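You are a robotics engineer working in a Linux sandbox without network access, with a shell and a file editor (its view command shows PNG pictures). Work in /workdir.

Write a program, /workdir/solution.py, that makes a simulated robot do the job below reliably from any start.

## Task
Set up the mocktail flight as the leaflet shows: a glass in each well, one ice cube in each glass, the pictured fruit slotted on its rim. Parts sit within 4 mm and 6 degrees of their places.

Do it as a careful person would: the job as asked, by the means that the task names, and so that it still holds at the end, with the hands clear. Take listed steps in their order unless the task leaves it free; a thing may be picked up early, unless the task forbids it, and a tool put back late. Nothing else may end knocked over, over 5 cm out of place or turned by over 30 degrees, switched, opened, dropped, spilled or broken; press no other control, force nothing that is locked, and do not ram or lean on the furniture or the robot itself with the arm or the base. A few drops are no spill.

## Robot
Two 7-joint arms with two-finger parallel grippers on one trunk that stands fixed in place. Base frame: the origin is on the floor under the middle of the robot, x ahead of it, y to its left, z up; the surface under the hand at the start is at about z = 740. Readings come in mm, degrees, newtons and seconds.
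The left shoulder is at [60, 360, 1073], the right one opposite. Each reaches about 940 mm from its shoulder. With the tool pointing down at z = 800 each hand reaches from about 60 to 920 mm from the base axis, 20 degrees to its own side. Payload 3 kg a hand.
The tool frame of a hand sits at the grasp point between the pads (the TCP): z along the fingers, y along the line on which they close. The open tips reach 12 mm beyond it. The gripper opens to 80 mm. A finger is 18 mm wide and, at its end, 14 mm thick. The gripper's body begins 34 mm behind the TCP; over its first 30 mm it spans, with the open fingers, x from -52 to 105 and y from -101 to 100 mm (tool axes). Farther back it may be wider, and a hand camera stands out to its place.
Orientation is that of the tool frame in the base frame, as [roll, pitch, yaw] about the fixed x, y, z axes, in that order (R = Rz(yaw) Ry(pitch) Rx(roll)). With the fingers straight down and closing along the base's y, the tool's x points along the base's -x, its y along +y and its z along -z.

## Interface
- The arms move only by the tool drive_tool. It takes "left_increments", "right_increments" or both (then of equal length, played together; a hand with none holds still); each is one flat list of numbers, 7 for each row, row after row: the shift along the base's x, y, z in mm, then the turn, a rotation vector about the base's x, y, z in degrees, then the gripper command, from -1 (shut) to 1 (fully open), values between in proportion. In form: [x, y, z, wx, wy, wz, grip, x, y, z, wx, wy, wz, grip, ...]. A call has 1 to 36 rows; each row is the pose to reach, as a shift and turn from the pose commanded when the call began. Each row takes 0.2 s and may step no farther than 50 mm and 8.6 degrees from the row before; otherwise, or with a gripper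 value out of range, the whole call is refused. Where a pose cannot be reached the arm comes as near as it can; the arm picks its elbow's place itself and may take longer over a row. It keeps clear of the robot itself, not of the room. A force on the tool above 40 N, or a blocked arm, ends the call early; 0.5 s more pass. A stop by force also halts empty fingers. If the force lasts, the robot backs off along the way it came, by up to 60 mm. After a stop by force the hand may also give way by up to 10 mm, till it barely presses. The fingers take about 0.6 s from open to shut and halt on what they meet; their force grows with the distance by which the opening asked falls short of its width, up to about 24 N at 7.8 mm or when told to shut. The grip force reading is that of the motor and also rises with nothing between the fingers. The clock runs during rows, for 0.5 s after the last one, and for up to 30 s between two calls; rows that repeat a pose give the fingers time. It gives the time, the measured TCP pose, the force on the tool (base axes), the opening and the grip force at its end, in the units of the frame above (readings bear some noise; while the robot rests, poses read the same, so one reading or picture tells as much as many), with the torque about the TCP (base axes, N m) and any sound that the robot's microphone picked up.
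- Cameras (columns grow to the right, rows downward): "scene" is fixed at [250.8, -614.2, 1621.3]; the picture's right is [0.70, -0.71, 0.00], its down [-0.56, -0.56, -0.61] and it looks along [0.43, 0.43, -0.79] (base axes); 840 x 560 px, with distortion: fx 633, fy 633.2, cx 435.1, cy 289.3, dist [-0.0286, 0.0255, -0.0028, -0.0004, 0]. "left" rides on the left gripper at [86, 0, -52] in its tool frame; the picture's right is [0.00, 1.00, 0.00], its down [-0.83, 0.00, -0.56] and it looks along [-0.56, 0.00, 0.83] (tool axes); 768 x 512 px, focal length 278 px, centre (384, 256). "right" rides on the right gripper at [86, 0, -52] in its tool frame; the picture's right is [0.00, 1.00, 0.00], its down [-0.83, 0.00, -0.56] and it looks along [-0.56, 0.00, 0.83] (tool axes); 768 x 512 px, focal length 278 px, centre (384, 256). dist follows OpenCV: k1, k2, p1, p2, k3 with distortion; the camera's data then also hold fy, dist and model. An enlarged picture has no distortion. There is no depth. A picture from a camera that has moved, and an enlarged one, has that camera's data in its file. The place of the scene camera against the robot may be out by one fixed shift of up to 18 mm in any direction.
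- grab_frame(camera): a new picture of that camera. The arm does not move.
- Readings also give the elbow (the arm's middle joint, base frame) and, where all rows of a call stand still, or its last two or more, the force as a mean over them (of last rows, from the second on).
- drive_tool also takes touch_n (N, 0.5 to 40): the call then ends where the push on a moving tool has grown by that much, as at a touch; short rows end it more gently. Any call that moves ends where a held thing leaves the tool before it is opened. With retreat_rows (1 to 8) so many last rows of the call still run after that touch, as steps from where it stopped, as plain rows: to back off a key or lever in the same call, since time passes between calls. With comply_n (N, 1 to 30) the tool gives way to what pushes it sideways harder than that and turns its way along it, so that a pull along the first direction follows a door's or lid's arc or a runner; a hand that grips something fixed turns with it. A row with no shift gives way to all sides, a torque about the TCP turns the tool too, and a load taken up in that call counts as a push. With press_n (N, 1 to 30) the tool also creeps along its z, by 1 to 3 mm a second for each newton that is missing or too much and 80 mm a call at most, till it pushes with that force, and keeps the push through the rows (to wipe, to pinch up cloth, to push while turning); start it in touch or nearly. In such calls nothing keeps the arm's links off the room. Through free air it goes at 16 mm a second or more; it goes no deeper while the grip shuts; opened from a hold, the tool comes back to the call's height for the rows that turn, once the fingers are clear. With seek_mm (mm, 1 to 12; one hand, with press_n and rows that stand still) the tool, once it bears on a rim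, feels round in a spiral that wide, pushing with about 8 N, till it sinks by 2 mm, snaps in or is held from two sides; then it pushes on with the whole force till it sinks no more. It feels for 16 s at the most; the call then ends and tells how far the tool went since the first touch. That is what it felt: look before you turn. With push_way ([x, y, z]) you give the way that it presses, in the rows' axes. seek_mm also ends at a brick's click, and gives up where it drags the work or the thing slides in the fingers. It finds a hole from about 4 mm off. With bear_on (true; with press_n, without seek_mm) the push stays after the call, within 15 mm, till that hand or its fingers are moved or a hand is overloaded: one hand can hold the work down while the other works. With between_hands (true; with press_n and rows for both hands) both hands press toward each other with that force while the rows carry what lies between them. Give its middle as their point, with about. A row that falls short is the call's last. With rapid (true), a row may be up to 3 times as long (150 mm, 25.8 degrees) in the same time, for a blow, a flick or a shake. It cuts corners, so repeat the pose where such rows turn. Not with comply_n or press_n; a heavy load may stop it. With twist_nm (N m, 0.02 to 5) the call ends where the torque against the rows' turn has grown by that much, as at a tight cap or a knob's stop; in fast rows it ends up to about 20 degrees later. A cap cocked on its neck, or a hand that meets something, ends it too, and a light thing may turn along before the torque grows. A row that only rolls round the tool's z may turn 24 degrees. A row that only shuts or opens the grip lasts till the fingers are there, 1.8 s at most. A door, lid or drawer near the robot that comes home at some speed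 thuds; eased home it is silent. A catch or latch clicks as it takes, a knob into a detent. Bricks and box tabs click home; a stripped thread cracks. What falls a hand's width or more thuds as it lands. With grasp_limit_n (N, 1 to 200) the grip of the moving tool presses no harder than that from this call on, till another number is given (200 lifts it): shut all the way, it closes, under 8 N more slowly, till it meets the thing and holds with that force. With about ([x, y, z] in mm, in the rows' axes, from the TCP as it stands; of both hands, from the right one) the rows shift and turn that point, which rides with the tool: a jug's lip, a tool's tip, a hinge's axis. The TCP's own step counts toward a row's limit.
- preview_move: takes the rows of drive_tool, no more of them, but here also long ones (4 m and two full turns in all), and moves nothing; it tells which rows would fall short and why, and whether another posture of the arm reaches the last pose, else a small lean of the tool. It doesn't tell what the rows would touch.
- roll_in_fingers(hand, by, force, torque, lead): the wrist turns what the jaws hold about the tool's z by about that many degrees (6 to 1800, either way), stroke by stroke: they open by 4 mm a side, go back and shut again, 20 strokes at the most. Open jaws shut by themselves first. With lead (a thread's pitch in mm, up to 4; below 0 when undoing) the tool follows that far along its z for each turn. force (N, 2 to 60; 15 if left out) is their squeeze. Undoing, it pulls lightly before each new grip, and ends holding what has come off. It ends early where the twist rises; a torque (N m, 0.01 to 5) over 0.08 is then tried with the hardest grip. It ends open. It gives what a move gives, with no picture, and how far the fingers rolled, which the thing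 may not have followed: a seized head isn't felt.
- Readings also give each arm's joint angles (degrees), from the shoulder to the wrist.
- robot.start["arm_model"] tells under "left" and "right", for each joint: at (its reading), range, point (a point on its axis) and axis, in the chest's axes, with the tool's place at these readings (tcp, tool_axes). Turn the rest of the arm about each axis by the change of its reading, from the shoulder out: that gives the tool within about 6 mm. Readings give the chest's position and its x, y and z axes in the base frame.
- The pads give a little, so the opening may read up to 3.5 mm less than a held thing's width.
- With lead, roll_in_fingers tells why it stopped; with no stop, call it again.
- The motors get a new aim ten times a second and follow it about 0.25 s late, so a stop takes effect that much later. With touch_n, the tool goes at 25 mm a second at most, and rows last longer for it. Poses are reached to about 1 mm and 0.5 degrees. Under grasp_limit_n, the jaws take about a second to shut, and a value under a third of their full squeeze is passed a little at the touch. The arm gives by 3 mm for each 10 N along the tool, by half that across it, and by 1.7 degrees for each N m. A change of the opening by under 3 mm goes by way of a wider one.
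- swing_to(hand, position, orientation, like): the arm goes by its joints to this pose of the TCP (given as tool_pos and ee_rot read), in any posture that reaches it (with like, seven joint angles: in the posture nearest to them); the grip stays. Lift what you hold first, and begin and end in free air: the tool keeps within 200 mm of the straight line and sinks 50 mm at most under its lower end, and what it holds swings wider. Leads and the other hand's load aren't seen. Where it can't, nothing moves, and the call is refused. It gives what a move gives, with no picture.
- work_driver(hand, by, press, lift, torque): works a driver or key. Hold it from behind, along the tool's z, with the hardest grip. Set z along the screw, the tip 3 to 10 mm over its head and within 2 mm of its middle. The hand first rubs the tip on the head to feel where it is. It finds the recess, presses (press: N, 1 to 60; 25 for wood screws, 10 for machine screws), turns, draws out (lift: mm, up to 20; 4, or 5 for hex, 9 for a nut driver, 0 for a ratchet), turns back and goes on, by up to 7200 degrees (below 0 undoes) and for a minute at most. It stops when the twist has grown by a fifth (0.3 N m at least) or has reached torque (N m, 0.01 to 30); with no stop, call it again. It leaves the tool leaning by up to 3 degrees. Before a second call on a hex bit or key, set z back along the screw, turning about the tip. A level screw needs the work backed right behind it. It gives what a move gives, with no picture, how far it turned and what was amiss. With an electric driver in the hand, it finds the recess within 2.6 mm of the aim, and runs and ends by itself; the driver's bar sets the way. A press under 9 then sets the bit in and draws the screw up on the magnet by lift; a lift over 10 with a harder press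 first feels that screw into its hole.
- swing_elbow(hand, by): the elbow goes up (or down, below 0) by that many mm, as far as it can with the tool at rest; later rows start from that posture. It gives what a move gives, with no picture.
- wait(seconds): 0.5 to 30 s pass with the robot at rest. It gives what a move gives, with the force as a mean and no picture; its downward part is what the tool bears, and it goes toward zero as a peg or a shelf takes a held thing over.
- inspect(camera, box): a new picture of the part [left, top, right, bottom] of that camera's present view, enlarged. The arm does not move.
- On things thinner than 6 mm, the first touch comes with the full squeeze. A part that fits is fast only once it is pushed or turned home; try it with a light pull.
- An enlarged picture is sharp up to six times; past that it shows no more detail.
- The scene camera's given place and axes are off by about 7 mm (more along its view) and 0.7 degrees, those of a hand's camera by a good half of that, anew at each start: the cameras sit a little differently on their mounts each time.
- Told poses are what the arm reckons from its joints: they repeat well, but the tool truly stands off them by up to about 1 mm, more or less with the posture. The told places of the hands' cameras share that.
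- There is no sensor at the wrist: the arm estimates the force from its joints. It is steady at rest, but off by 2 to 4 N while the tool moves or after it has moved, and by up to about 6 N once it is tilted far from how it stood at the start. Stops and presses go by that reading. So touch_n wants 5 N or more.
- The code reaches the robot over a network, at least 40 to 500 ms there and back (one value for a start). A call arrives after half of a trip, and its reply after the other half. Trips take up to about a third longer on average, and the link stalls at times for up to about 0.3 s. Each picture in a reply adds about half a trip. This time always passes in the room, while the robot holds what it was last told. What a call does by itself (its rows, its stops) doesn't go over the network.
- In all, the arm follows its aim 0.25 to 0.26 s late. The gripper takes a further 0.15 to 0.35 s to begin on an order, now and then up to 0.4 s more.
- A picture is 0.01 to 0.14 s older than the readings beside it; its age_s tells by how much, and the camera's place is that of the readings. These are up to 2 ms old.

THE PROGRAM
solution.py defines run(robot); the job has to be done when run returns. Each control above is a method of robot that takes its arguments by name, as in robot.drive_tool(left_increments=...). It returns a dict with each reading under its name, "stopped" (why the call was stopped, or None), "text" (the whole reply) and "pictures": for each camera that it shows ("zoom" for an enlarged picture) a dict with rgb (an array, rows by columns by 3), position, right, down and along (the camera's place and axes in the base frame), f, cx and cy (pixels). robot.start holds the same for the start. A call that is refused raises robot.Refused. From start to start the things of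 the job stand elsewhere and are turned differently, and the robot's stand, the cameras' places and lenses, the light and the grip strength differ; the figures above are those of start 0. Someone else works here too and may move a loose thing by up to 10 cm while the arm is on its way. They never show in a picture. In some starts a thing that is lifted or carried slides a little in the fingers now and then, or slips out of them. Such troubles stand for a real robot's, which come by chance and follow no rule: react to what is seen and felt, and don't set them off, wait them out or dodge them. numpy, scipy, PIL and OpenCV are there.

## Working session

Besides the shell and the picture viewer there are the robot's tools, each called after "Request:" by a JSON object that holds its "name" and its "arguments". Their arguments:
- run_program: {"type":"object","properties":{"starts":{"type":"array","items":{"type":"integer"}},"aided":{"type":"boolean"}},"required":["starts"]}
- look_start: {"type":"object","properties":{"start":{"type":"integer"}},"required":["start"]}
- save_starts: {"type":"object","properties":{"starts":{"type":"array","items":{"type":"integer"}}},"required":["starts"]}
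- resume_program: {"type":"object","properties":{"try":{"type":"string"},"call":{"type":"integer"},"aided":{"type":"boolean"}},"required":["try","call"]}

Start 0 reads:
time_s: 0.0
left_tool_pos: [567.5, 329.2, 1013.7]
left_ee_rot: [180.0, -0.1, 179.9]
left_contact_force: [0.0, 0.0, 0.0]
left_wrist_torque: [0.0, 0.0, 0.0]
left_grip_width: 80.0
left_grip_force: 0.0
left_joint angles: [2.6, -2.7, 0.9, 130.8, 0.1, 52.0, 3.3]
left_elbow: [127.1, 355.8, 1393.0]
right_tool_pos: [606.1, -206.9, 1046.0]
right_ee_rot: [-179.9, 0.1, -180.0]
right_contact_force: [0.0, 0.0, 0.0]
right_wrist_torque: [0.0, 0.0, 0.0]
right_grip_width: 80.0
right_grip_force: 0.0
right_joint angles: [10.4, 4.7, 5.4, 116.6, -0.7, 58.7, 16.1]
right_elbow: [163.7, -332.9, 1381.0]
chest position: [-0.0, -0.1, 1073.2]
chest axes: [[1.0, -0.0004, 0.0], [0.0004, 1.0, 0.0], [0.0, 0.0, 1.0]]
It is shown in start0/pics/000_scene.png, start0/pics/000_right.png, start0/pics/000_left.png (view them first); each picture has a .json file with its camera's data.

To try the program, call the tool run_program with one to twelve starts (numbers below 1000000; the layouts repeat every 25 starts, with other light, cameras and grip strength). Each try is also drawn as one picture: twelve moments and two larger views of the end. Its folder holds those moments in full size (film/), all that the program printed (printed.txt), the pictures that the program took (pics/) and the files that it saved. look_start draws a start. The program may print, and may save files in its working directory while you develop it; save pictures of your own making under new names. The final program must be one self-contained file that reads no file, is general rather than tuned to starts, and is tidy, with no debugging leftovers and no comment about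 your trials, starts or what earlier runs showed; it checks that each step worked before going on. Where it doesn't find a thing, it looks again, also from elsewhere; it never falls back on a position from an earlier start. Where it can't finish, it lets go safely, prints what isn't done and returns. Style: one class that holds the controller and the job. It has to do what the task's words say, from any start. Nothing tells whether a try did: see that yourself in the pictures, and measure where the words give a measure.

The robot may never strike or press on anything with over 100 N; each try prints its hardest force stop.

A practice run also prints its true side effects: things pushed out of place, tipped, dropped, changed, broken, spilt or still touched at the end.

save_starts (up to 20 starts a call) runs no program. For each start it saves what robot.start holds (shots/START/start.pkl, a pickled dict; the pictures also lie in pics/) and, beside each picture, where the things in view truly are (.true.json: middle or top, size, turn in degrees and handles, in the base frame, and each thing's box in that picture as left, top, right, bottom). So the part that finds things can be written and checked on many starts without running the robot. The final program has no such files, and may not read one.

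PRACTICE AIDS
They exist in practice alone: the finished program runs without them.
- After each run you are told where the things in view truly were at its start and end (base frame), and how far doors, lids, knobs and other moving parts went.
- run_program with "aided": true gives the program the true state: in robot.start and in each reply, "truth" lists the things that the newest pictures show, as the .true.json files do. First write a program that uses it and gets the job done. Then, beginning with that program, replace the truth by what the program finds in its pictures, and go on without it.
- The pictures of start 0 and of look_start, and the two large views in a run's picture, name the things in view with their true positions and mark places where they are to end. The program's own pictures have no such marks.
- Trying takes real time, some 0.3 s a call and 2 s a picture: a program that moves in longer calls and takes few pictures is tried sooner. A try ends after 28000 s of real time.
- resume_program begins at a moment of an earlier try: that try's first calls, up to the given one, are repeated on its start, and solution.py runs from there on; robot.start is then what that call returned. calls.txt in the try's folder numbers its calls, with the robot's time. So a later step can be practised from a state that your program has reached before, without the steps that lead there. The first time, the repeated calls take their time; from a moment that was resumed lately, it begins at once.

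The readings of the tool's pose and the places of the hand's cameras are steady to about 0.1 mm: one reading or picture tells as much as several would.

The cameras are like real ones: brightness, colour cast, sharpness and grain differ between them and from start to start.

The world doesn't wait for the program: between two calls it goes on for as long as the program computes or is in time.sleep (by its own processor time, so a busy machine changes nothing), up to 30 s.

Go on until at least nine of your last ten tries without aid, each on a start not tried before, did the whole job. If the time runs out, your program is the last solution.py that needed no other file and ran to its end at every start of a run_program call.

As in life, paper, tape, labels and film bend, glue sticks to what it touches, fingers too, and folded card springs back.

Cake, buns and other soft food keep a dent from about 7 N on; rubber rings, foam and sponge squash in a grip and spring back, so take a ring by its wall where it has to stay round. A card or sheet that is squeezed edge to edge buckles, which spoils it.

```bash
cd /workdir; ls -laR . | head -50; cat start0/pics/*.json; nproc; python3 -V
```

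```text
.:
total 16
drwxr-xr-x  4 agent agent 4096 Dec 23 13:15 .
drwxr-xr-x 22 root  root  4096 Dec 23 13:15 ..
drwxr-xr-x  2 agent agent 4096 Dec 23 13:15 pics
drwxr-xr-x  3 agent agent 4096 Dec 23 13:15 start0

./pics:
total 8
drwxr-xr-x 2 agent agent 4096 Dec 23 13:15 .
drwxr-xr-x 4 agent agent 4096 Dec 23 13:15 ..

./start0:
total 12
drwxr-xr-x 3 agent agent 4096 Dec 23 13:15 .
drwxr-xr-x 4 agent agent 4096 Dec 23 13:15 ..
drwxr-xr-x 2 agent agent 4096 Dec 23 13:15 pics

./start0/pics:
total 1692
drwxr-xr-x 2 agent agent   4096 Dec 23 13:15 .
drwxr-xr-x 3 agent agent   4096 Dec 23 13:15 ..
-rw-r--r-- 1 agent agent    194 Jan  1  1970 000_left.json
-rw-r--r-- 1 agent agent 509775 Jan  1  1970 000_left.png
-rw-r--r-- 1 agent agent    195 Jan  1  1970 000_right.json
-rw-r--r-- 1 agent agent 577216 Jan  1  1970 000_right.png
-rw-r--r-- 1 agent agent    275 Jan  1  1970 000_scene.json
-rw-r--r-- 1 agent agent 618651 Jan  1  1970 000_scene.png
{"position": [480.2, 329.5, 1066.1], "right": [0.0013, 1.0, -0.001], "down": [0.8267, -0.0005, 0.5626], "along": [0.5626, -0.0016, -0.8268], "f": 277.8, "cx": 384.0, "cy": 256.0, "age_s": 0.095}{"position": [520.6, -205.8, 1097.6], "right": [-0.001, 1.0, -0.0026], "down": [0.8247, 0.0023, 0.5656], "along": [0.5656, -0.0016, -0.8247], "f": 277.8, "cx": 384.0, "cy": 256.0, "age_s": 0.114}{"position": [250.8, -614.2, 1621.3], "right": [0.703, -0.7112, 0.0], "down": [-0.5641, -0.5576, -0.609], "along": [0.4331, 0.4281, -0.7932], "f": 633.0, "cx": 435.1, "cy": 289.3, "fy": 633.2, "dist": [-0.0286, 0.0255, -0.0028, -0.0004, 0], "model": "radial", "age_s": 0.108}2
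Python 3.13.15
```

View /workdir/start0/pics/000_scene.png

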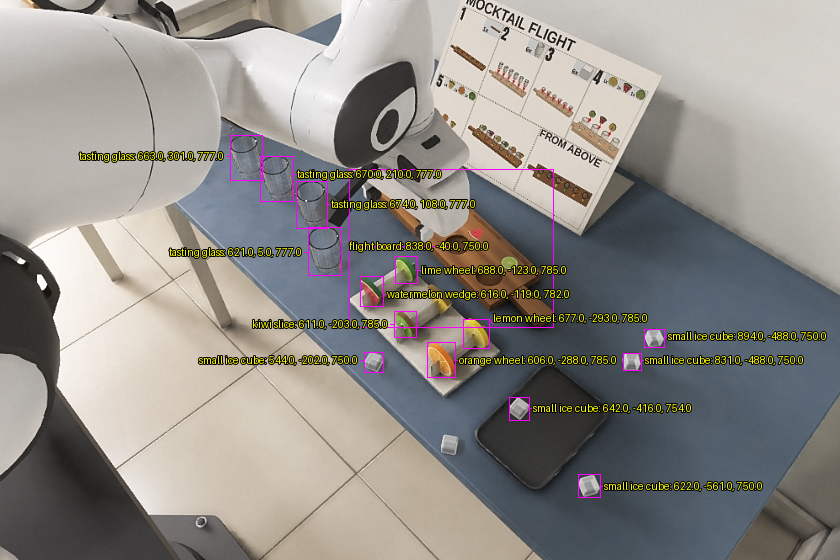

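View /workdir/start0/pics/000_right.png

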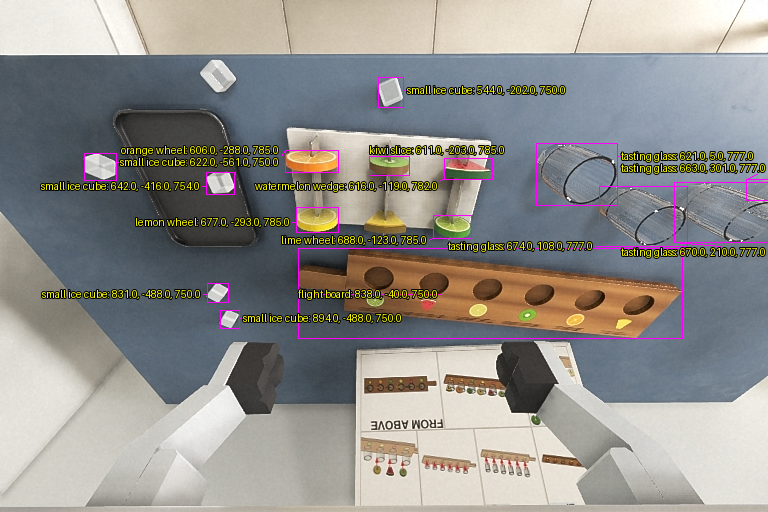

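View /workdir/start0/pics/000_left.png

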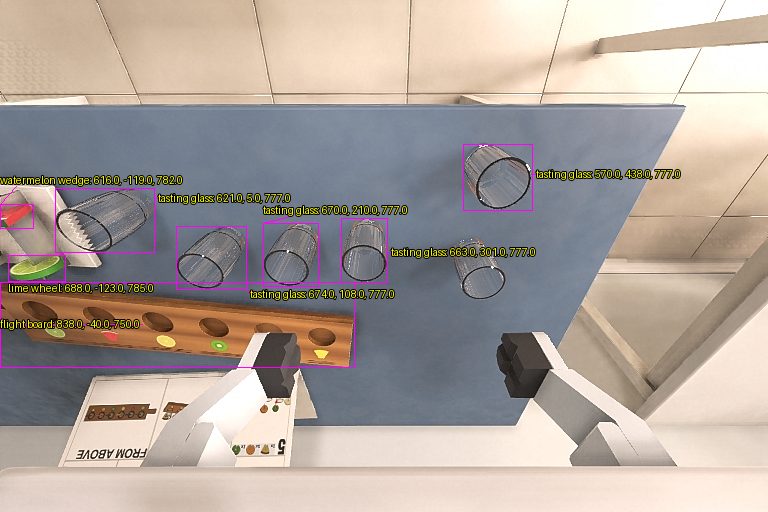

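Request:
{"name": "save_starts", "arguments": {"starts": [0,1,2,3,4,5,6,7,8,9,10,11,12]}}

```text
shots/0: start.pkl, pics/000_scene.true.json, pics/000_right.true.json, pics/000_left.true.json
shots/1: start.pkl, pics/000_scene.true.json, pics/000_right.true.json, pics/000_left.true.json
shots/2: start.pkl, pics/000_scene.true.json, pics/000_right.true.json, pics/000_left.true.json
shots/3: start.pkl, pics/000_scene.true.json, pics/000_right.true.json, pics/000_left.true.json
shots/4: start.pkl, pics/000_scene.true.json, pics/000_right.true.json, pics/000_left.true.json
shots/5: start.pkl, pics/000_scene.true.json, pics/000_right.true.json, pics/000_left.true.json
shots/6: start.pkl, pics/000_scene.true.json, pics/000_right.true.json, pics/000_left.true.json
shots/7: start.pkl, pics/000_scene.true.json, pics/000_right.true.json, pics/000_left.true.json
shots/8: start.pkl, pics/000_scene.true.json, pics/000_right.true.json, pics/000_left.true.json
shots/9: start.pkl, pics/000_scene.true.json, pics/000_right.true.json, pics/000_left.true.json
shots/10: start.pkl, pics/000_scene.true.json, pics/000_right.true.json, pics/000_left.true.json
shots/11: start.pkl, pics/000_scene.true.json, pics/000_right.true.json, pics/000_left.true.json
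shots/12: start.pkl, pics/000_scene.true.json, pics/000_right.true.json, pics/000_left.true.json
```

Request:
{"name": "look_start", "arguments": {"start": 1}}

```text
time_s: 0.0
left_tool_pos: [637.1, 252.6, 1083.9]
left_ee_rot: [180.0, 0.0, -180.0]
left_contact_force: [0.0, 0.0, 0.0]
left_wrist_torque: [0.0, 0.0, 0.0]
left_grip_width: 79.9
left_grip_force: 0.0
left_joint angles: [6.8, 6.2, 3.8, 108.9, -0.5, 65.0, 10.9]
left_elbow: [174.1, 341.0, 1377.9]
right_tool_pos: [592.3, -264.7, 1047.4]
right_ee_rot: [-180.0, 0.0, 180.0]
right_contact_force: [0.0, 0.0, 0.0]
right_wrist_torque: [0.0, 0.0, 0.0]
right_grip_width: 79.9
right_grip_force: 0.0
right_joint angles: [5.3, 0.2, 4.9, 121.9, 0.0, 57.8, 10.2]
right_elbow: [142.1, -344.9, 1389.1]
chest position: [-0.1, -0.0, 1072.9]
chest axes: [[1.0, -0.0004, 0.0], [0.0004, 1.0, 0.0], [0.0, 0.0, 1.0]]
pictures: runs/002_start1/pics/000_scene.png, runs/002_start1/pics/000_right.png, runs/002_start1/pics/000_left.png
```

```bash
cd /workdir; cat shots/0/pics/000_right.true.json; echo; cat shots/0/pics/000_left.true.json; echo; python3 -c "
import pickle
d=pickle.load(open('shots/0/start.pkl','rb'))
for k,v in d.items():
    if k=='pictures':
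        for c,p in v.items(): print(c,{a:(b if a!='rgb' else b.shape) for a,b in p.items()})
    else: print(k,repr(v))
"; pip list 2>/dev/null; free -g
```

```text
{"time_s": 0.0, "things": [{"name": "flight board", "centre": [838.0, -40.0, 750.0], "size": [615.0, 116.0, 21.0], "yaw": 82.0, "tilt": 0, "foot_top_z": [740.0, 761.0], "box": [298, 248, 682, 338]}, {"name": "tasting glass", "centre": [663.0, 301.0, 777.0], "size": [51.0, 51.0, 75.0], "yaw": -66.0, "tilt": 0, "foot_top_z": [740.0, 815.0], "box": [746, 179, 768, 200]}, {"name": "small ice cube", "centre": [894.0, -488.0, 750.0], "size": [22.0, 22.0, 20.0], "yaw": 145.0, "tilt": 0, "foot_top_z": [740.0, 760.0], "box": [220, 310, 239, 328]}, {"name": "lime wheel", "centre": [688.0, -123.0, 785.0], "size": [46.0, 8.0, 45.0], "yaw": -94.0, "tilt": 0, "foot_top_z": [763.0, 808.0], "box": [433, 215, 471, 238]}, {"name": "tasting glass", "centre": [674.0, 108.0, 777.0], "size": [51.0, 51.0, 75.0], "yaw": 98.0, "tilt": 0, "foot_top_z": [740.0, 815.0], "box": [599, 186, 687, 246]}, {"name": "small ice cube", "centre": [831.0, -488.0, 750.0], "size": [22.0, 22.0, 20.0], "yaw": 46.0, "tilt": 0, "foot_top_z": [740.0, 760.0], "box": [207, 283, 228, 302]}, {"name": "watermelon wedge", "centre": [616.0, -119.0, 782.0], "size": [51.0, 8.0, 48.0], "yaw": -94.0, "tilt": 0, "foot_top_z": [758.0, 806.0], "box": [444, 158, 492, 179]}, {"name": "tasting glass", "centre": [570.0, 438.0, 777.0], "size": [51.0, 51.0, 75.0], "yaw": -34.0, "tilt": 0, "foot_top_z": [740.0, 815.0]}, {"name": "small ice cube", "centre": [544.0, -202.0, 750.0], "size": [22.0, 22.0, 20.0], "yaw": 111.0, "tilt": 0, "foot_top_z": [740.0, 760.0], "box": [378, 77, 403, 107]}, {"name": "lemon wheel", "centre": [677.0, -293.0, 785.0], "size": [50.0, 8.0, 49.0], "yaw":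 -94.0, "tilt": 0, "foot_top_z": [761.0, 810.0], "box": [296, 207, 338, 232]}, {"name": "tasting glass", "centre": [670.0, 210.0, 777.0], "size": [51.0, 51.0, 75.0], "yaw": 64.0, "tilt": 0, "foot_top_z": [740.0, 815.0], "box": [674, 182, 768, 242]}, {"name": "small ice cube", "centre": [642.0, -416.0, 754.0], "size": [22.0, 22.0, 20.0], "yaw": 94.0, "tilt": 0, "foot_top_z": [744.0, 764.0], "box": [206, 172, 234, 194]}, {"name": "kiwi slice", "centre": [611.0, -203.0, 785.0], "size": [44.0, 8.0, 43.0], "yaw": -94.0, "tilt": 0, "foot_top_z": [764.0, 807.0], "box": [369, 156, 409, 175]}, {"name": "tasting glass", "centre": [621.0, 5.0, 777.0], "size": [51.0, 51.0, 75.0], "yaw": -15.0, "tilt": 0, "foot_top_z": [740.0, 815.0], "box": [536, 143, 617, 205]}, {"name": "small ice cube", "centre": [622.0, -561.0, 750.0], "size": [22.0, 22.0, 20.0], "yaw": -29.0, "tilt": 0, "foot_top_z": [740.0, 760.0], "box": [84, 153, 116, 180]}, {"name": "orange wheel", "centre": [606.0, -288.0, 785.0], "size": [56.0, 8.0, 55.0], "yaw": -94.0, "tilt": 0, "foot_top_z": [758.0, 813.0], "box": [285, 150, 338, 172]}]}
{"time_s": 0.0, "things": [{"name": "flight board", "centre": [838.0, -40.0, 750.0], "size": [615.0, 116.0, 21.0], "yaw": 82.0, "tilt": 0, "foot_top_z": [740.0, 761.0], "box": [0, 282, 354, 367]}, {"name": "tasting glass", "centre": [663.0, 301.0, 777.0], "size": [51.0, 51.0, 75.0], "yaw": -66.0, "tilt": 0, "foot_top_z": [740.0, 815.0], "box": [341, 218, 387, 282]}, {"name": "small ice cube", "centre": [894.0, -488.0, 750.0], "size": [22.0, 22.0, 20.0], "yaw": 145.0, "tilt": 0, "foot_top_z": [740.0, 760.0]}, {"name": "lime wheel", "centre": [688.0, -123.0, 785.0], "size": [46.0, 8.0, 45.0], "yaw": -94.0, "tilt": 0, "foot_top_z": [763.0, 808.0], "box": [8, 255, 65, 281]}, {"name": "tasting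 glass", "centre": [674.0, 108.0, 777.0], "size": [51.0, 51.0, 75.0], "yaw": 98.0, "tilt": 0, "foot_top_z": [740.0, 815.0], "box": [176, 226, 246, 289]}, {"name": "small ice cube", "centre": [831.0, -488.0, 750.0], "size": [22.0, 22.0, 20.0], "yaw": 46.0, "tilt": 0, "foot_top_z": [740.0, 760.0]}, {"name": "watermelon wedge", "centre": [616.0, -119.0, 782.0], "size": [51.0, 8.0, 48.0], "yaw": -94.0, "tilt": 0, "foot_top_z": [758.0, 806.0], "box": [0, 204, 33, 228]}, {"name": "tasting glass", "centre": [570.0, 438.0, 777.0], "size": [51.0, 51.0, 75.0], "yaw": -34.0, "tilt": 0, "foot_top_z": [740.0, 815.0], "box": [463, 144, 532, 210]}, {"name": "small ice cube", "centre": [544.0, -202.0, 750.0], "size": [22.0, 22.0, 20.0], "yaw": 111.0, "tilt": 0, "foot_top_z": [740.0, 760.0]}, {"name": "lemon wheel", "centre": [677.0, -293.0, 785.0], "size": [50.0, 8.0, 49.0], "yaw": -94.0, "tilt": 0, "foot_top_z": [761.0, 810.0]}, {"name": "tasting glass", "centre": [670.0, 210.0, 777.0], "size": [51.0, 51.0, 75.0], "yaw": 64.0, "tilt": 0, "foot_top_z": [740.0, 815.0], "box": [263, 223, 318, 286]}, {"name": "small ice cube", "centre": [642.0, -416.0, 754.0], "size": [22.0, 22.0, 20.0], "yaw": 94.0, "tilt": 0, "foot_top_z": [744.0, 764.0]}, {"name": "kiwi slice", "centre": [611.0, -203.0, 785.0], "size": [44.0, 8.0, 43.0], "yaw": -94.0, "tilt": 0, "foot_top_z": [764.0, 807.0]}, {"name": "tasting glass", "centre": [621.0, 5.0, 777.0], "size": [51.0, 51.0, 75.0], "yaw": -15.0, "tilt": 0, "foot_top_z": [740.0, 815.0], "box": [55, 188, 154, 252]}, {"name": "small ice cube", "centre": [622.0, -561.0, 750.0], "size": [22.0, 22.0, 20.0], "yaw": -29.0, "tilt": 0, "foot_top_z": [740.0, 760.0]}, {"name": "orange wheel", "centre": [606.0, -288.0, 785.0], "size": [56.0, 8.0, 55.0], "yaw": -94.0, "tilt":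 0, "foot_top_z": [758.0, 813.0]}]}
stopped None
text 'time_s: 0.0\nleft_tool_pos: [567.5, 329.2, 1013.7]\nleft_ee_rot: [180.0, -0.1, 179.9]\nleft_contact_force: [0.0, 0.0, 0.0]\nleft_wrist_torque: [0.0, 0.0, 0.0]\nleft_grip_width: 80.0\nleft_grip_force: 0.0\nleft_joint angles: [2.6, -2.7, 0.9, 130.8, 0.1, 52.0, 3.3]\nleft_elbow: [127.1, 355.8, 1393.0]\nright_tool_pos: [606.1, -206.9, 1046.0]\nright_ee_rot: [-179.9, 0.1, -180.0]\nright_contact_force: [0.0, 0.0, 0.0]\nright_wrist_torque: [0.0, 0.0, 0.0]\nright_grip_width: 80.0\nright_grip_force: 0.0\nright_joint angles: [10.4, 4.7, 5.4, 116.6, -0.7, 58.7, 16.1]\nright_elbow: [163.7, -332.9, 1381.0]\nchest position: [-0.0, -0.1, 1073.2]\nchest axes: [[1.0, -0.0004, 0.0], [0.0004, 1.0, 0.0], [0.0, 0.0, 1.0]]'
time_s 0.0
left_tool_pos [567.5, 329.2, 1013.7]
left_ee_rot [180.0, -0.1, 179.9]
left_contact_force [0.0, 0.0, 0.0]
left_wrist_torque [0.0, 0.0, 0.0]
left_grip_width 80.0
left_grip_force 0.0
left_joint angles [2.6, -2.7, 0.9, 130.8, 0.1, 52.0, 3.3]
left_elbow [127.1, 355.8, 1393.0]
right_tool_pos [606.1, -206.9, 1046.0]
right_ee_rot [-179.9, 0.1, -180.0]
right_contact_force [0.0, 0.0, 0.0]
right_wrist_torque [0.0, 0.0, 0.0]
right_grip_width 80.0
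right_grip_force 0.0
right_joint angles [10.4, 4.7, 5.4, 116.6, -0.7, 58.7, 16.1]
right_elbow [163.7, -332.9, 1381.0]
chest position [-0.0, -0.1, 1073.2]
chest axes [[1.0, -0.0004, 0.0], [0.0004, 1.0, 0.0], [0.0, 0.0, 1.0]]
scene {'position': array([ 250.8, -614.2, 1621.3]), 'right': array([ 0.703 , -0.7112,  0.    ]), 'down': array([-0.5641, -0.5576, -0.609 ]), 'along': array([ 0.4331,  0.4281, -0.7932]), 'f': 633.0, 'cx': 435.1, 'cy': 289.3, 'fy': 633.2, 'dist': array([-0.0286,  0.0255, -0.0028, -0.0004,  0.    ]), 'model': 'radial', 'age_s': 0.108, 'rgb': (560, 840, 3)}
right {'position': array([ 520.6, -205.8, 1097.6]), 'right': array([-0.001 ,  1.    , -0.0026]), 'down': array([0.8247, 0.0023, 0.5656]), 'along': array([ 0.5656, -0.0016, -0.8247]), 'f': 277.8, 'cx': 384.0, 'cy': 256.0, 'age_s': 0.114, 'rgb': (512, 768, 3)}
left {'position': array([ 480.2,  329.5, 1066.1]), 'right': array([ 0.0013,  1.    , -0.001 ]), 'down': array([ 8.267e-01, -5.000e-04,  5.626e-01]), 'along': array([ 0.5626, -0.0016, -0.8268]), 'f': 277.8, 'cx': 384.0, 'cy': 256.0, 'age_s': 0.095, 'rgb': (512, 768, 3)}
arm_model {'left': {'at': [2.58, -2.73, 0.88, 130.78, 0.06, 52.01, 3.34], 'range': [[-164.0, 164.0], [-99.0, 99.0], [-164.0, 164.0], [6.0, 174.0], [-164.0, 164.0], [-33.0, 179.0], [-209.0, 119.0]], 'point': [[60.0, 360.0, 0.0], [60.0, 360.0, 0.0], [45.0, 360.7, 315.6], [127.2, 355.7, 319.6], [479.8, 334.6, 147.9], [479.8, 334.6, 147.9], [567.6, 329.3, 40.8]], 'axis': [[0.0, 0.0, -1.0], [0.0449, 0.999, 0.0], [0.0476, -0.0021, -0.9989], [0.0602, 0.9982, 0.0007], [-0.7861, 0.047, 0.6163], [0.0596, 0.9982, -0.0002], [0.0009, 0.0001, 1.0]], 'slides': [False, False, False, False, False, False, False], 'tcp': [567.5, 329.3, -59.2], 'tool_axes': [[-1.0, 0.0014, 0.0009], [0.0014, 1.0, -0.0001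], [-0.0009, -0.0001, -1.0]]}, 'right': {'at': [10.42, 4.68, 5.41, 116.56, -0.66, 58.67, 16.08], 'range': [[-164.0, 164.0], [-99.0, 99.0], [-164.0, 164.0], [6.0, 174.0], [-164.0, 164.0], [-33.0, 179.0], [-209.0, 119.0]], 'point': [[60.0, -360.0, 0.0], [60.0, -360.0, 0.0], [85.4, -355.3, 314.9], [164.5, -332.9, 308.2], [521.3, -230.8, 179.8], [521.3, -230.8, 179.8], [606.1, -206.5, 72.9]], 'axis': [[0.0, 0.0, 1.0], [-0.1808, 0.9835, 0.0], [0.0803, 0.0148, 0.9967], [-0.2724, 0.9622, 0.0077], [0.8218, 0.2368, -0.5183], [-0.2782, 0.9605, -0.0022], [0.0025, -0.0016, -1.0]], 'slides': [False, False, False, False, False, False, False], 'tcp': [606.4, -206.7, -27.1], 'tool_axes': [[-1.0, -0.0012, -0.0025], [-0.0012, 1.0, -0.0016], [0.0025, -0.0016, -1.0]]}}
               total        used        free      shared  buff/cache   available
Mem:               3           0           3           0           0           3
Swap:              0           0           0
```

View /workdir/runs/002_start1/pics/000_scene.png

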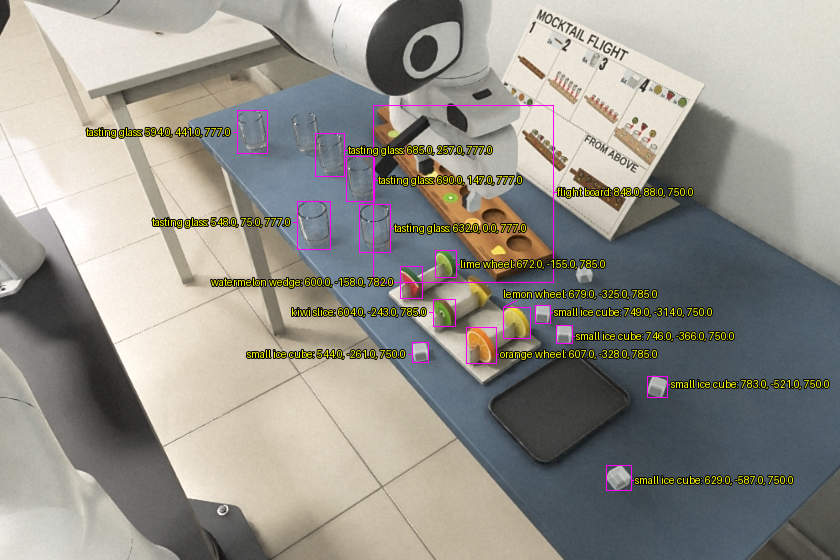

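View /workdir/runs/002_start1/pics/000_right.png

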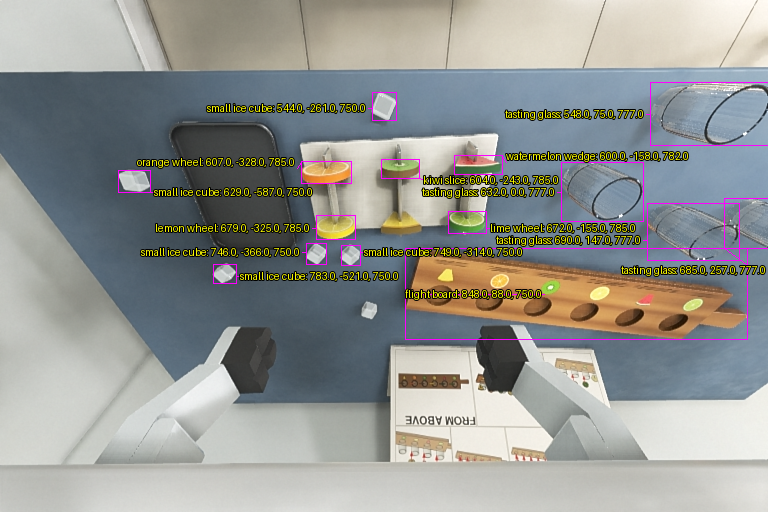

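```bash
cd /workdir; cat > solution.py <<'E'
import numpy as np
def run(robot):
    rows=[]
    for i in range(1,11): rows+= [-15*i,-20*i,5*i,0,0,0,1]
    rl=[]
    for i in range(1,11): rl+= [0,10*i,5*i,0,0,0,1]
    r=robot.drive_tool(right_increments=rows,left_increments=rl)
    print(r['text']); print(r.keys(), r['pictures'].keys())
    r=robot.grab_frame(camera='scene')
    print(r['text']); print(r.keys())
    for box in ([420,0,680,240],[440,0,560,100],[520,30,660,130],[520,80,660,180],[420,60,560,170],[500,120,640,230]):
        r=robot.inspect(camera='scene',box=box)
        print(r['text'],{k:(v if k!='rgb' else v.shape) for k,v in r['pictures']['zoom'].items()})
    print(r.get('truth'))
E
```

```text
(no output)
```

Request:
{"name": "run_program", "arguments": {"starts": [0], "aided": true}}

```text
start 0: the program ran to its end; ended at 5 s after 8 calls; force stops 0; side effects: none; picture: runs/003_start0/film.png
truly, at the start (base frame, mm): flight board middle [838.0, -40.0, 750.0], turned 82.0 degrees; tasting glass middle [663.0, 301.0, 777.0], turned -66.0 degrees; small ice cube middle [894.0, -488.0, 750.0], turned 145.0 degrees; lime wheel middle [688.0, -123.0, 785.0], turned -94.0 degrees; tasting glass middle [674.0, 108.0, 777.0], turned 98.0 degrees; small ice cube middle [831.0, -488.0, 750.0], turned 46.0 degrees; watermelon wedge middle [616.0, -119.0, 782.0], turned -94.0 degrees; tasting glass middle [570.0, 438.0, 777.0], turned -34.0 degrees; small ice cube middle [544.0, -202.0, 750.0], turned 111.0 degrees; lemon wheel middle [677.0, -293.0, 785.0], turned -94.0 degrees; tasting glass middle [670.0, 210.0, 777.0], turned 64.0 degrees; small ice cube middle [642.0, -416.0, 754.0], turned 94.0 degrees; kiwi slice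 middle [611.0, -203.0, 785.0], turned -94.0 degrees; tasting glass middle [621.0, 5.0, 777.0], turned -15.0 degrees; small ice cube middle [622.0, -561.0, 750.0], turned -29.0 degrees; orange wheel middle [606.0, -288.0, 785.0], turned -94.0 degrees
truly, at the end (base frame, mm): flight board middle [838.0, -40.0, 750.0], turned 82.0 degrees; tasting glass middle [663.0, 301.0, 777.0], turned -66.0 degrees; small ice cube middle [894.0, -488.0, 750.0], turned 145.0 degrees; lime wheel middle [688.0, -123.0, 785.0], turned -94.0 degrees; tasting glass middle [674.0, 108.0, 777.0], turned 98.0 degrees; small ice cube middle [831.0, -488.0, 750.0], turned 46.0 degrees; watermelon wedge middle [616.0, -119.0, 782.0], turned -94.0 degrees; tasting glass middle [570.0, 438.0, 777.0], turned -34.0 degrees; small ice cube middle [544.0, -202.0, 750.0], turned 111.0 degrees; lemon wheel middle [677.0, -293.0, 785.0], turned -94.0 degrees; tasting glass middle [670.0, 210.0, 777.0], turned 64.0 degrees; small ice cube middle [642.0, -416.0, 754.0], turned 94.0 degrees; kiwi slice middle [611.0, -203.0, 785.0], turned -94.0 degrees; tasting glass middle [621.0, 5.0, 777.0], turned -15.0 degrees; small ice cube middle [622.0, -561.0, 750.0], turned -29.0 degrees; orange wheel middle [606.0, -288.0, 785.0], turned -94.0 degrees
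 'right': array([ 0.703 , -0.7112,  0.    ]), 'down': array([-0.5641, -0.5576, -0.609 ]), 'along': array([ 0.4331,  0.4281, -0.7932]), 'f': 3241.4, 'cx': -272.5, 'cy': 867.5, 'age_s': 0.084, 'rgb': (564, 840, 3)}
[{'name': 'flight board', 'centre': [838.0, -40.0, 750.0], 'size': [615.0, 116.0, 21.0], 'yaw': 82.0, 'tilt': 0, 'foot_top_z': [740.0, 761.0]}, {'name': 'tasting glass', 'centre': [663.0, 301.0, 777.0], 'size': [51.0, 51.0, 75.0], 'yaw': -66.0, 'tilt': 0, 'foot_top_z': [740.0, 815.0]}, {'name': 'small ice cube', 'centre': [894.0, -488.0, 750.0], 'size': [22.0, 22.0, 20.0], 'yaw': 145.0, 'tilt': 0, 'foot_top_z': [740.0, 760.0]}, {'name': 'lime wheel', 'centre': [688.0, -123.0, 785.0], 'size': [46.0, 8.0, 45.0], 'yaw': -94.0, 'tilt': 0, 'foot_top_z': [763.0, 808.0]}, {'name': 'tasting glass', 'centre': [674.0, 108.0, 777.0], 'size': [51.0, 51.0, 75.0], 'yaw': 98.0, 'tilt': 0, 'foot_top_z': [740.0, 815.0]}, {'name': 'small ice cube', 'centre': [831.0, -488.0, 750.0], 'size': [22.0, 22.0, 20.0], 'yaw': 46.0, 'tilt': 0, 'foot_top_z': [740.0, 760.0]}, {'name': 'watermelon wedge', 'centre': [616.0, -119.0, 782.0], 'size': [51.0, 8.0, 48.0], 'yaw': -94.0, 'tilt': 0, 'foot_top_z': [758.0, 806.0]}, {'name': 'tasting glass', 'centre': [570.0, 438.0, 777.0], 'size': [51.0, 51.0, 75.0], 'yaw': -34.0, 'tilt': 0, 'foot_top_z': [740.0, 815.0]}, {'name': 'small ice cube', 'centre': [544.0, -202.0, 750.0], 'size': [22.0, 22.0, 20.0], 'yaw': 111.0, 'tilt': 0, 'foot_top_z': [740.0, 760.0]}, {'name': 'lemon wheel', 'centre': [677.0, -293.0, 785.0], 'size': [50.0, 8.0, 49.0], 'yaw': -94.0, 'tilt': 0, 'foot_top_z': [761.0, 810.0]}, {'name': 'tasting glass', 'centre': [670.0, 210.0, 777.0], 'size': [51.0, 51.0, 75.0], 'yaw': 64.0, 'tilt': 0, 'foot_top_z': [740.0, 815.0]}, {'name': 'small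 ice cube', 'centre': [642.0, -416.0, 754.0], 'size': [22.0, 22.0, 20.0], 'yaw': 94.0, 'tilt': 0, 'foot_top_z': [744.0, 764.0]}, {'name': 'kiwi slice', 'centre': [611.0, -203.0, 785.0], 'size': [44.0, 8.0, 43.0], 'yaw': -94.0, 'tilt': 0, 'foot_top_z': [764.0, 807.0]}, {'name': 'tasting glass', 'centre': [621.0, 5.0, 777.0], 'size': [51.0, 51.0, 75.0], 'yaw': -15.0, 'tilt': 0, 'foot_top_z': [740.0, 815.0]}, {'name': 'small ice cube', 'centre': [622.0, -561.0, 750.0], 'size': [22.0, 22.0, 20.0], 'yaw': -29.0, 'tilt': 0, 'foot_top_z': [740.0, 760.0]}, {'name': 'orange wheel', 'centre': [606.0, -288.0, 785.0], 'size': [56.0, 8.0, 55.0], 'yaw': -94.0, 'tilt': 0, 'foot_top_z': [758.0, 813.0]}]
```

Request:
{"name": "save_starts", "arguments": {"starts": [13,14]}}

```text
shots/13: start.pkl, pics/000_scene.true.json, pics/000_right.true.json, pics/000_left.true.json
shots/14: start.pkl, pics/000_scene.true.json, pics/000_right.true.json, pics/000_left.true.json
```

```bash
cd /workdir; ls runs/003_start0 runs/003_start0/*/; cut -c1-600 runs/003_start0/printed.txt | head -80; cat runs/003_start0/calls.txt | cut -c1-200
```

```text
runs/003_start0:
calls.txt
film
film.png
pics
printed.txt
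solution.py

runs/003_start0/film/:
00_0s.png
01_0s.png
02_0s.png
03_3s.png
04_3s.png
05_3s.png
06_3s.png
07_3s.png
08_3s.png
09_5s.png
10_5s.png
11_5s.png

runs/003_start0/pics/:
000_left.json
000_left.png
000_right.json
000_right.png
000_scene.json
000_scene.png
002_scene.json
002_scene.png
003_zoom.json
003_zoom.png
004_zoom.json
004_zoom.png
005_zoom.json
005_zoom.png
006_zoom.json
006_zoom.png
007_zoom.json
007_zoom.png
008_zoom.json
008_zoom.png
time_s: 2.6
left_tool_pos: [567.4, 429.1, 1063.9]
left_ee_rot: [-179.9, 0.0, 179.9]
left_contact_force: [0.8, -1.4, 0.3]
left_wrist_torque: [0.32, 0.13, -0.04]
left_grip_width: 80.0
left_grip_force: 0.0
left_joint angles: [-2.6, -5.6, -5.0, 126.2, -0.5, 59.4, -7.5]
left_elbow: [111.1, 370.0, 1396.0]
right_tool_pos: [456.3, -407.2, 1096.0]
right_ee_rot: [-179.9, 0.2, -179.9]
right_contact_force: [0.4, 0.5, -1.2]
right_wrist_torque: [0.07, 0.13, 0.12]
right_grip_width: 80.0
right_grip_force: 0.1
right_joint angles: [0.5, -27.6, -6.6, 142.6, -3.4, 64.7, -4.0]
right_elbow: [-13.8, -370.1, 1391.0]
left joints allow a turn about the tool's z of: [200.0, -120.0]
right joints allow a turn about the tool's z of: [180.0, -260.0]
chest position: [0.1, -0.0, 1073.2]
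chest axes: [[1.0, 0.0, -0.0001], [0.0, 1.0, -0.0001], [0.0001, 0.0001, 1.0]]
dict_keys(['stopped', 'text', 'time_s', 'left_tool_pos', 'left_ee_rot', 'left_contact_force', 'left_wrist_torque', 'left_grip_width', 'left_grip_force', 'left_joint angles', 'left_elbow', 'right_tool_pos', 'right_ee_rot', 'right_contact_force', 'right_wrist_torque', 'right_grip_width', 'right_grip_force', 'right_joint angles', 'right_elbow', "left joints allow a turn about the tool's z of", "right joints allow a turn about the tool's z of", 'chest position', 'chest axes', 'truth', 'pictures']) dict_keys([])
taken
dict_keys(['stopped', 'text', 'taken', 'truth', 'pictures'])
2.34 times; it has an f, cx and cy of its own {'position': array([ 250.8, -614.2, 1621.3]), 'right': array([ 0.703 , -0.7112,  0.    ]), 'down': array([-0.5641, -0.5576, -0.609 ]), 'along': array([ 0.4331,  0.4281, -0.7932]), 'f': 1483.8, 'cx': 149.1, 'cy': 679.5, 'age_s': 0.11, 'rgb': (564, 840, 3)}
5.62 times; it has an f, cx and cy of its own {'position': array([ 250.8, -614.2, 1621.3]), 'right': array([ 0.703 , -0.7112,  0.    ]), 'down': array([-0.5641, -0.5576, -0.609 ]), 'along': array([ 0.4331,  0.4281, -0.7932]), 'f': 3554.4, 'cx': 54.2, 'cy': 1626.4, 'age_s': 0.107, 'rgb': (564, 840, 3)}
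5.61 times; it has an f, cx and cy of its own {'position': array([ 250.8, -614.2, 1621.3]), 'right': array([ 0.703 , -0.7112,  0.    ]), 'down': array([-0.5641, -0.5576, -0.609 ]), 'along': array([ 0.4331,  0.4281, -0.7932]), 'f': 3551.4, 'cx': -452.3, 'cy': 1457.5, 'age_s': 0.094, 'rgb': (564, 840, 3)}
5.62 times; it has an f, cx and cy of its own {'position': array([ 250.8, -614.2, 1621.3]), 'right': array([ 0.703 , -0.7112,  0.    ]), 'down': array([-0.5641, -0.5576, -0.609 ]), 'along': array([ 0.4331,  0.4281, -0.7932]), 'f': 3560.3, 'cx': -454.0, 'cy': 1178.8, 'age_s': 0.101, 'rgb': (564, 840, 3)}
5.12 times; it has an f, cx and cy of its own {'position': array([ 250.8, -614.2, 1621.3]), 'right': array([ 0.703 , -0.7112,  0.    ]), 'down': array([-0.5641, -0.5576, -0.609 ]), 'along': array([ 0.4331,  0.4281, -0.7932]), 'f': 3241.4, 'cx': 138.0, 'cy': 1174.7, 'age_s': 0.088, 'rgb': (564, 840, 3)}
5.12 times; it has an f, cx and cy of its own {'position': array([ 250.8, -614.2, 1621.3]), 'right': array([ 0.703 , -0.7112,  0.    ]), 'down': array([-0.5641, -0.5576, -0.609 ]), 'along': array([ 0.4331,  0.4281, -0.7932]), 'f': 3241.4, 'cx': -272.5, 'cy': 867.5, 'age_s': 0.084, 'rgb': (564, 840, 3)}
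[{'name': 'flight board', 'centre': [838.0, -40.0, 750.0], 'size': [615.0, 116.0, 21.0], 'yaw': 82.0, 'tilt': 0, 'foot_top_z': [740.0, 761.0]}, {'name': 'tasting glass', 'centre': [663.0, 301.0, 777.0], 'size': [51.0, 51.0, 75.0], 'yaw': -66.0, 'tilt': 0, 'foot_top_z': [740.0, 815.0]}, {'name': 'small ice cube', 'centre': [894.0, -488.0, 750.0], 'size': [22.0, 22.0, 20.0], 'yaw': 145.0, 'tilt': 0, 'foot_top_z': [740.0, 760.0]}, {'name': 'lime wheel', 'centre': [688.0, -123.0, 785.0], 'size': [46.0, 8.0, 45.0], 'yaw': -94.0, 'tilt': 0, 'foot_top_z': [763.0, 808.0]}, {'name': 'tasting glass', 'c
1 2.6 s drive_tool
2 2.9 s grab_frame
3 3.2 s inspect
4 3.5 s inspect
5 3.9 s inspect
6 4.2 s inspect
7 4.5 s inspect
8 4.8 s inspect
```

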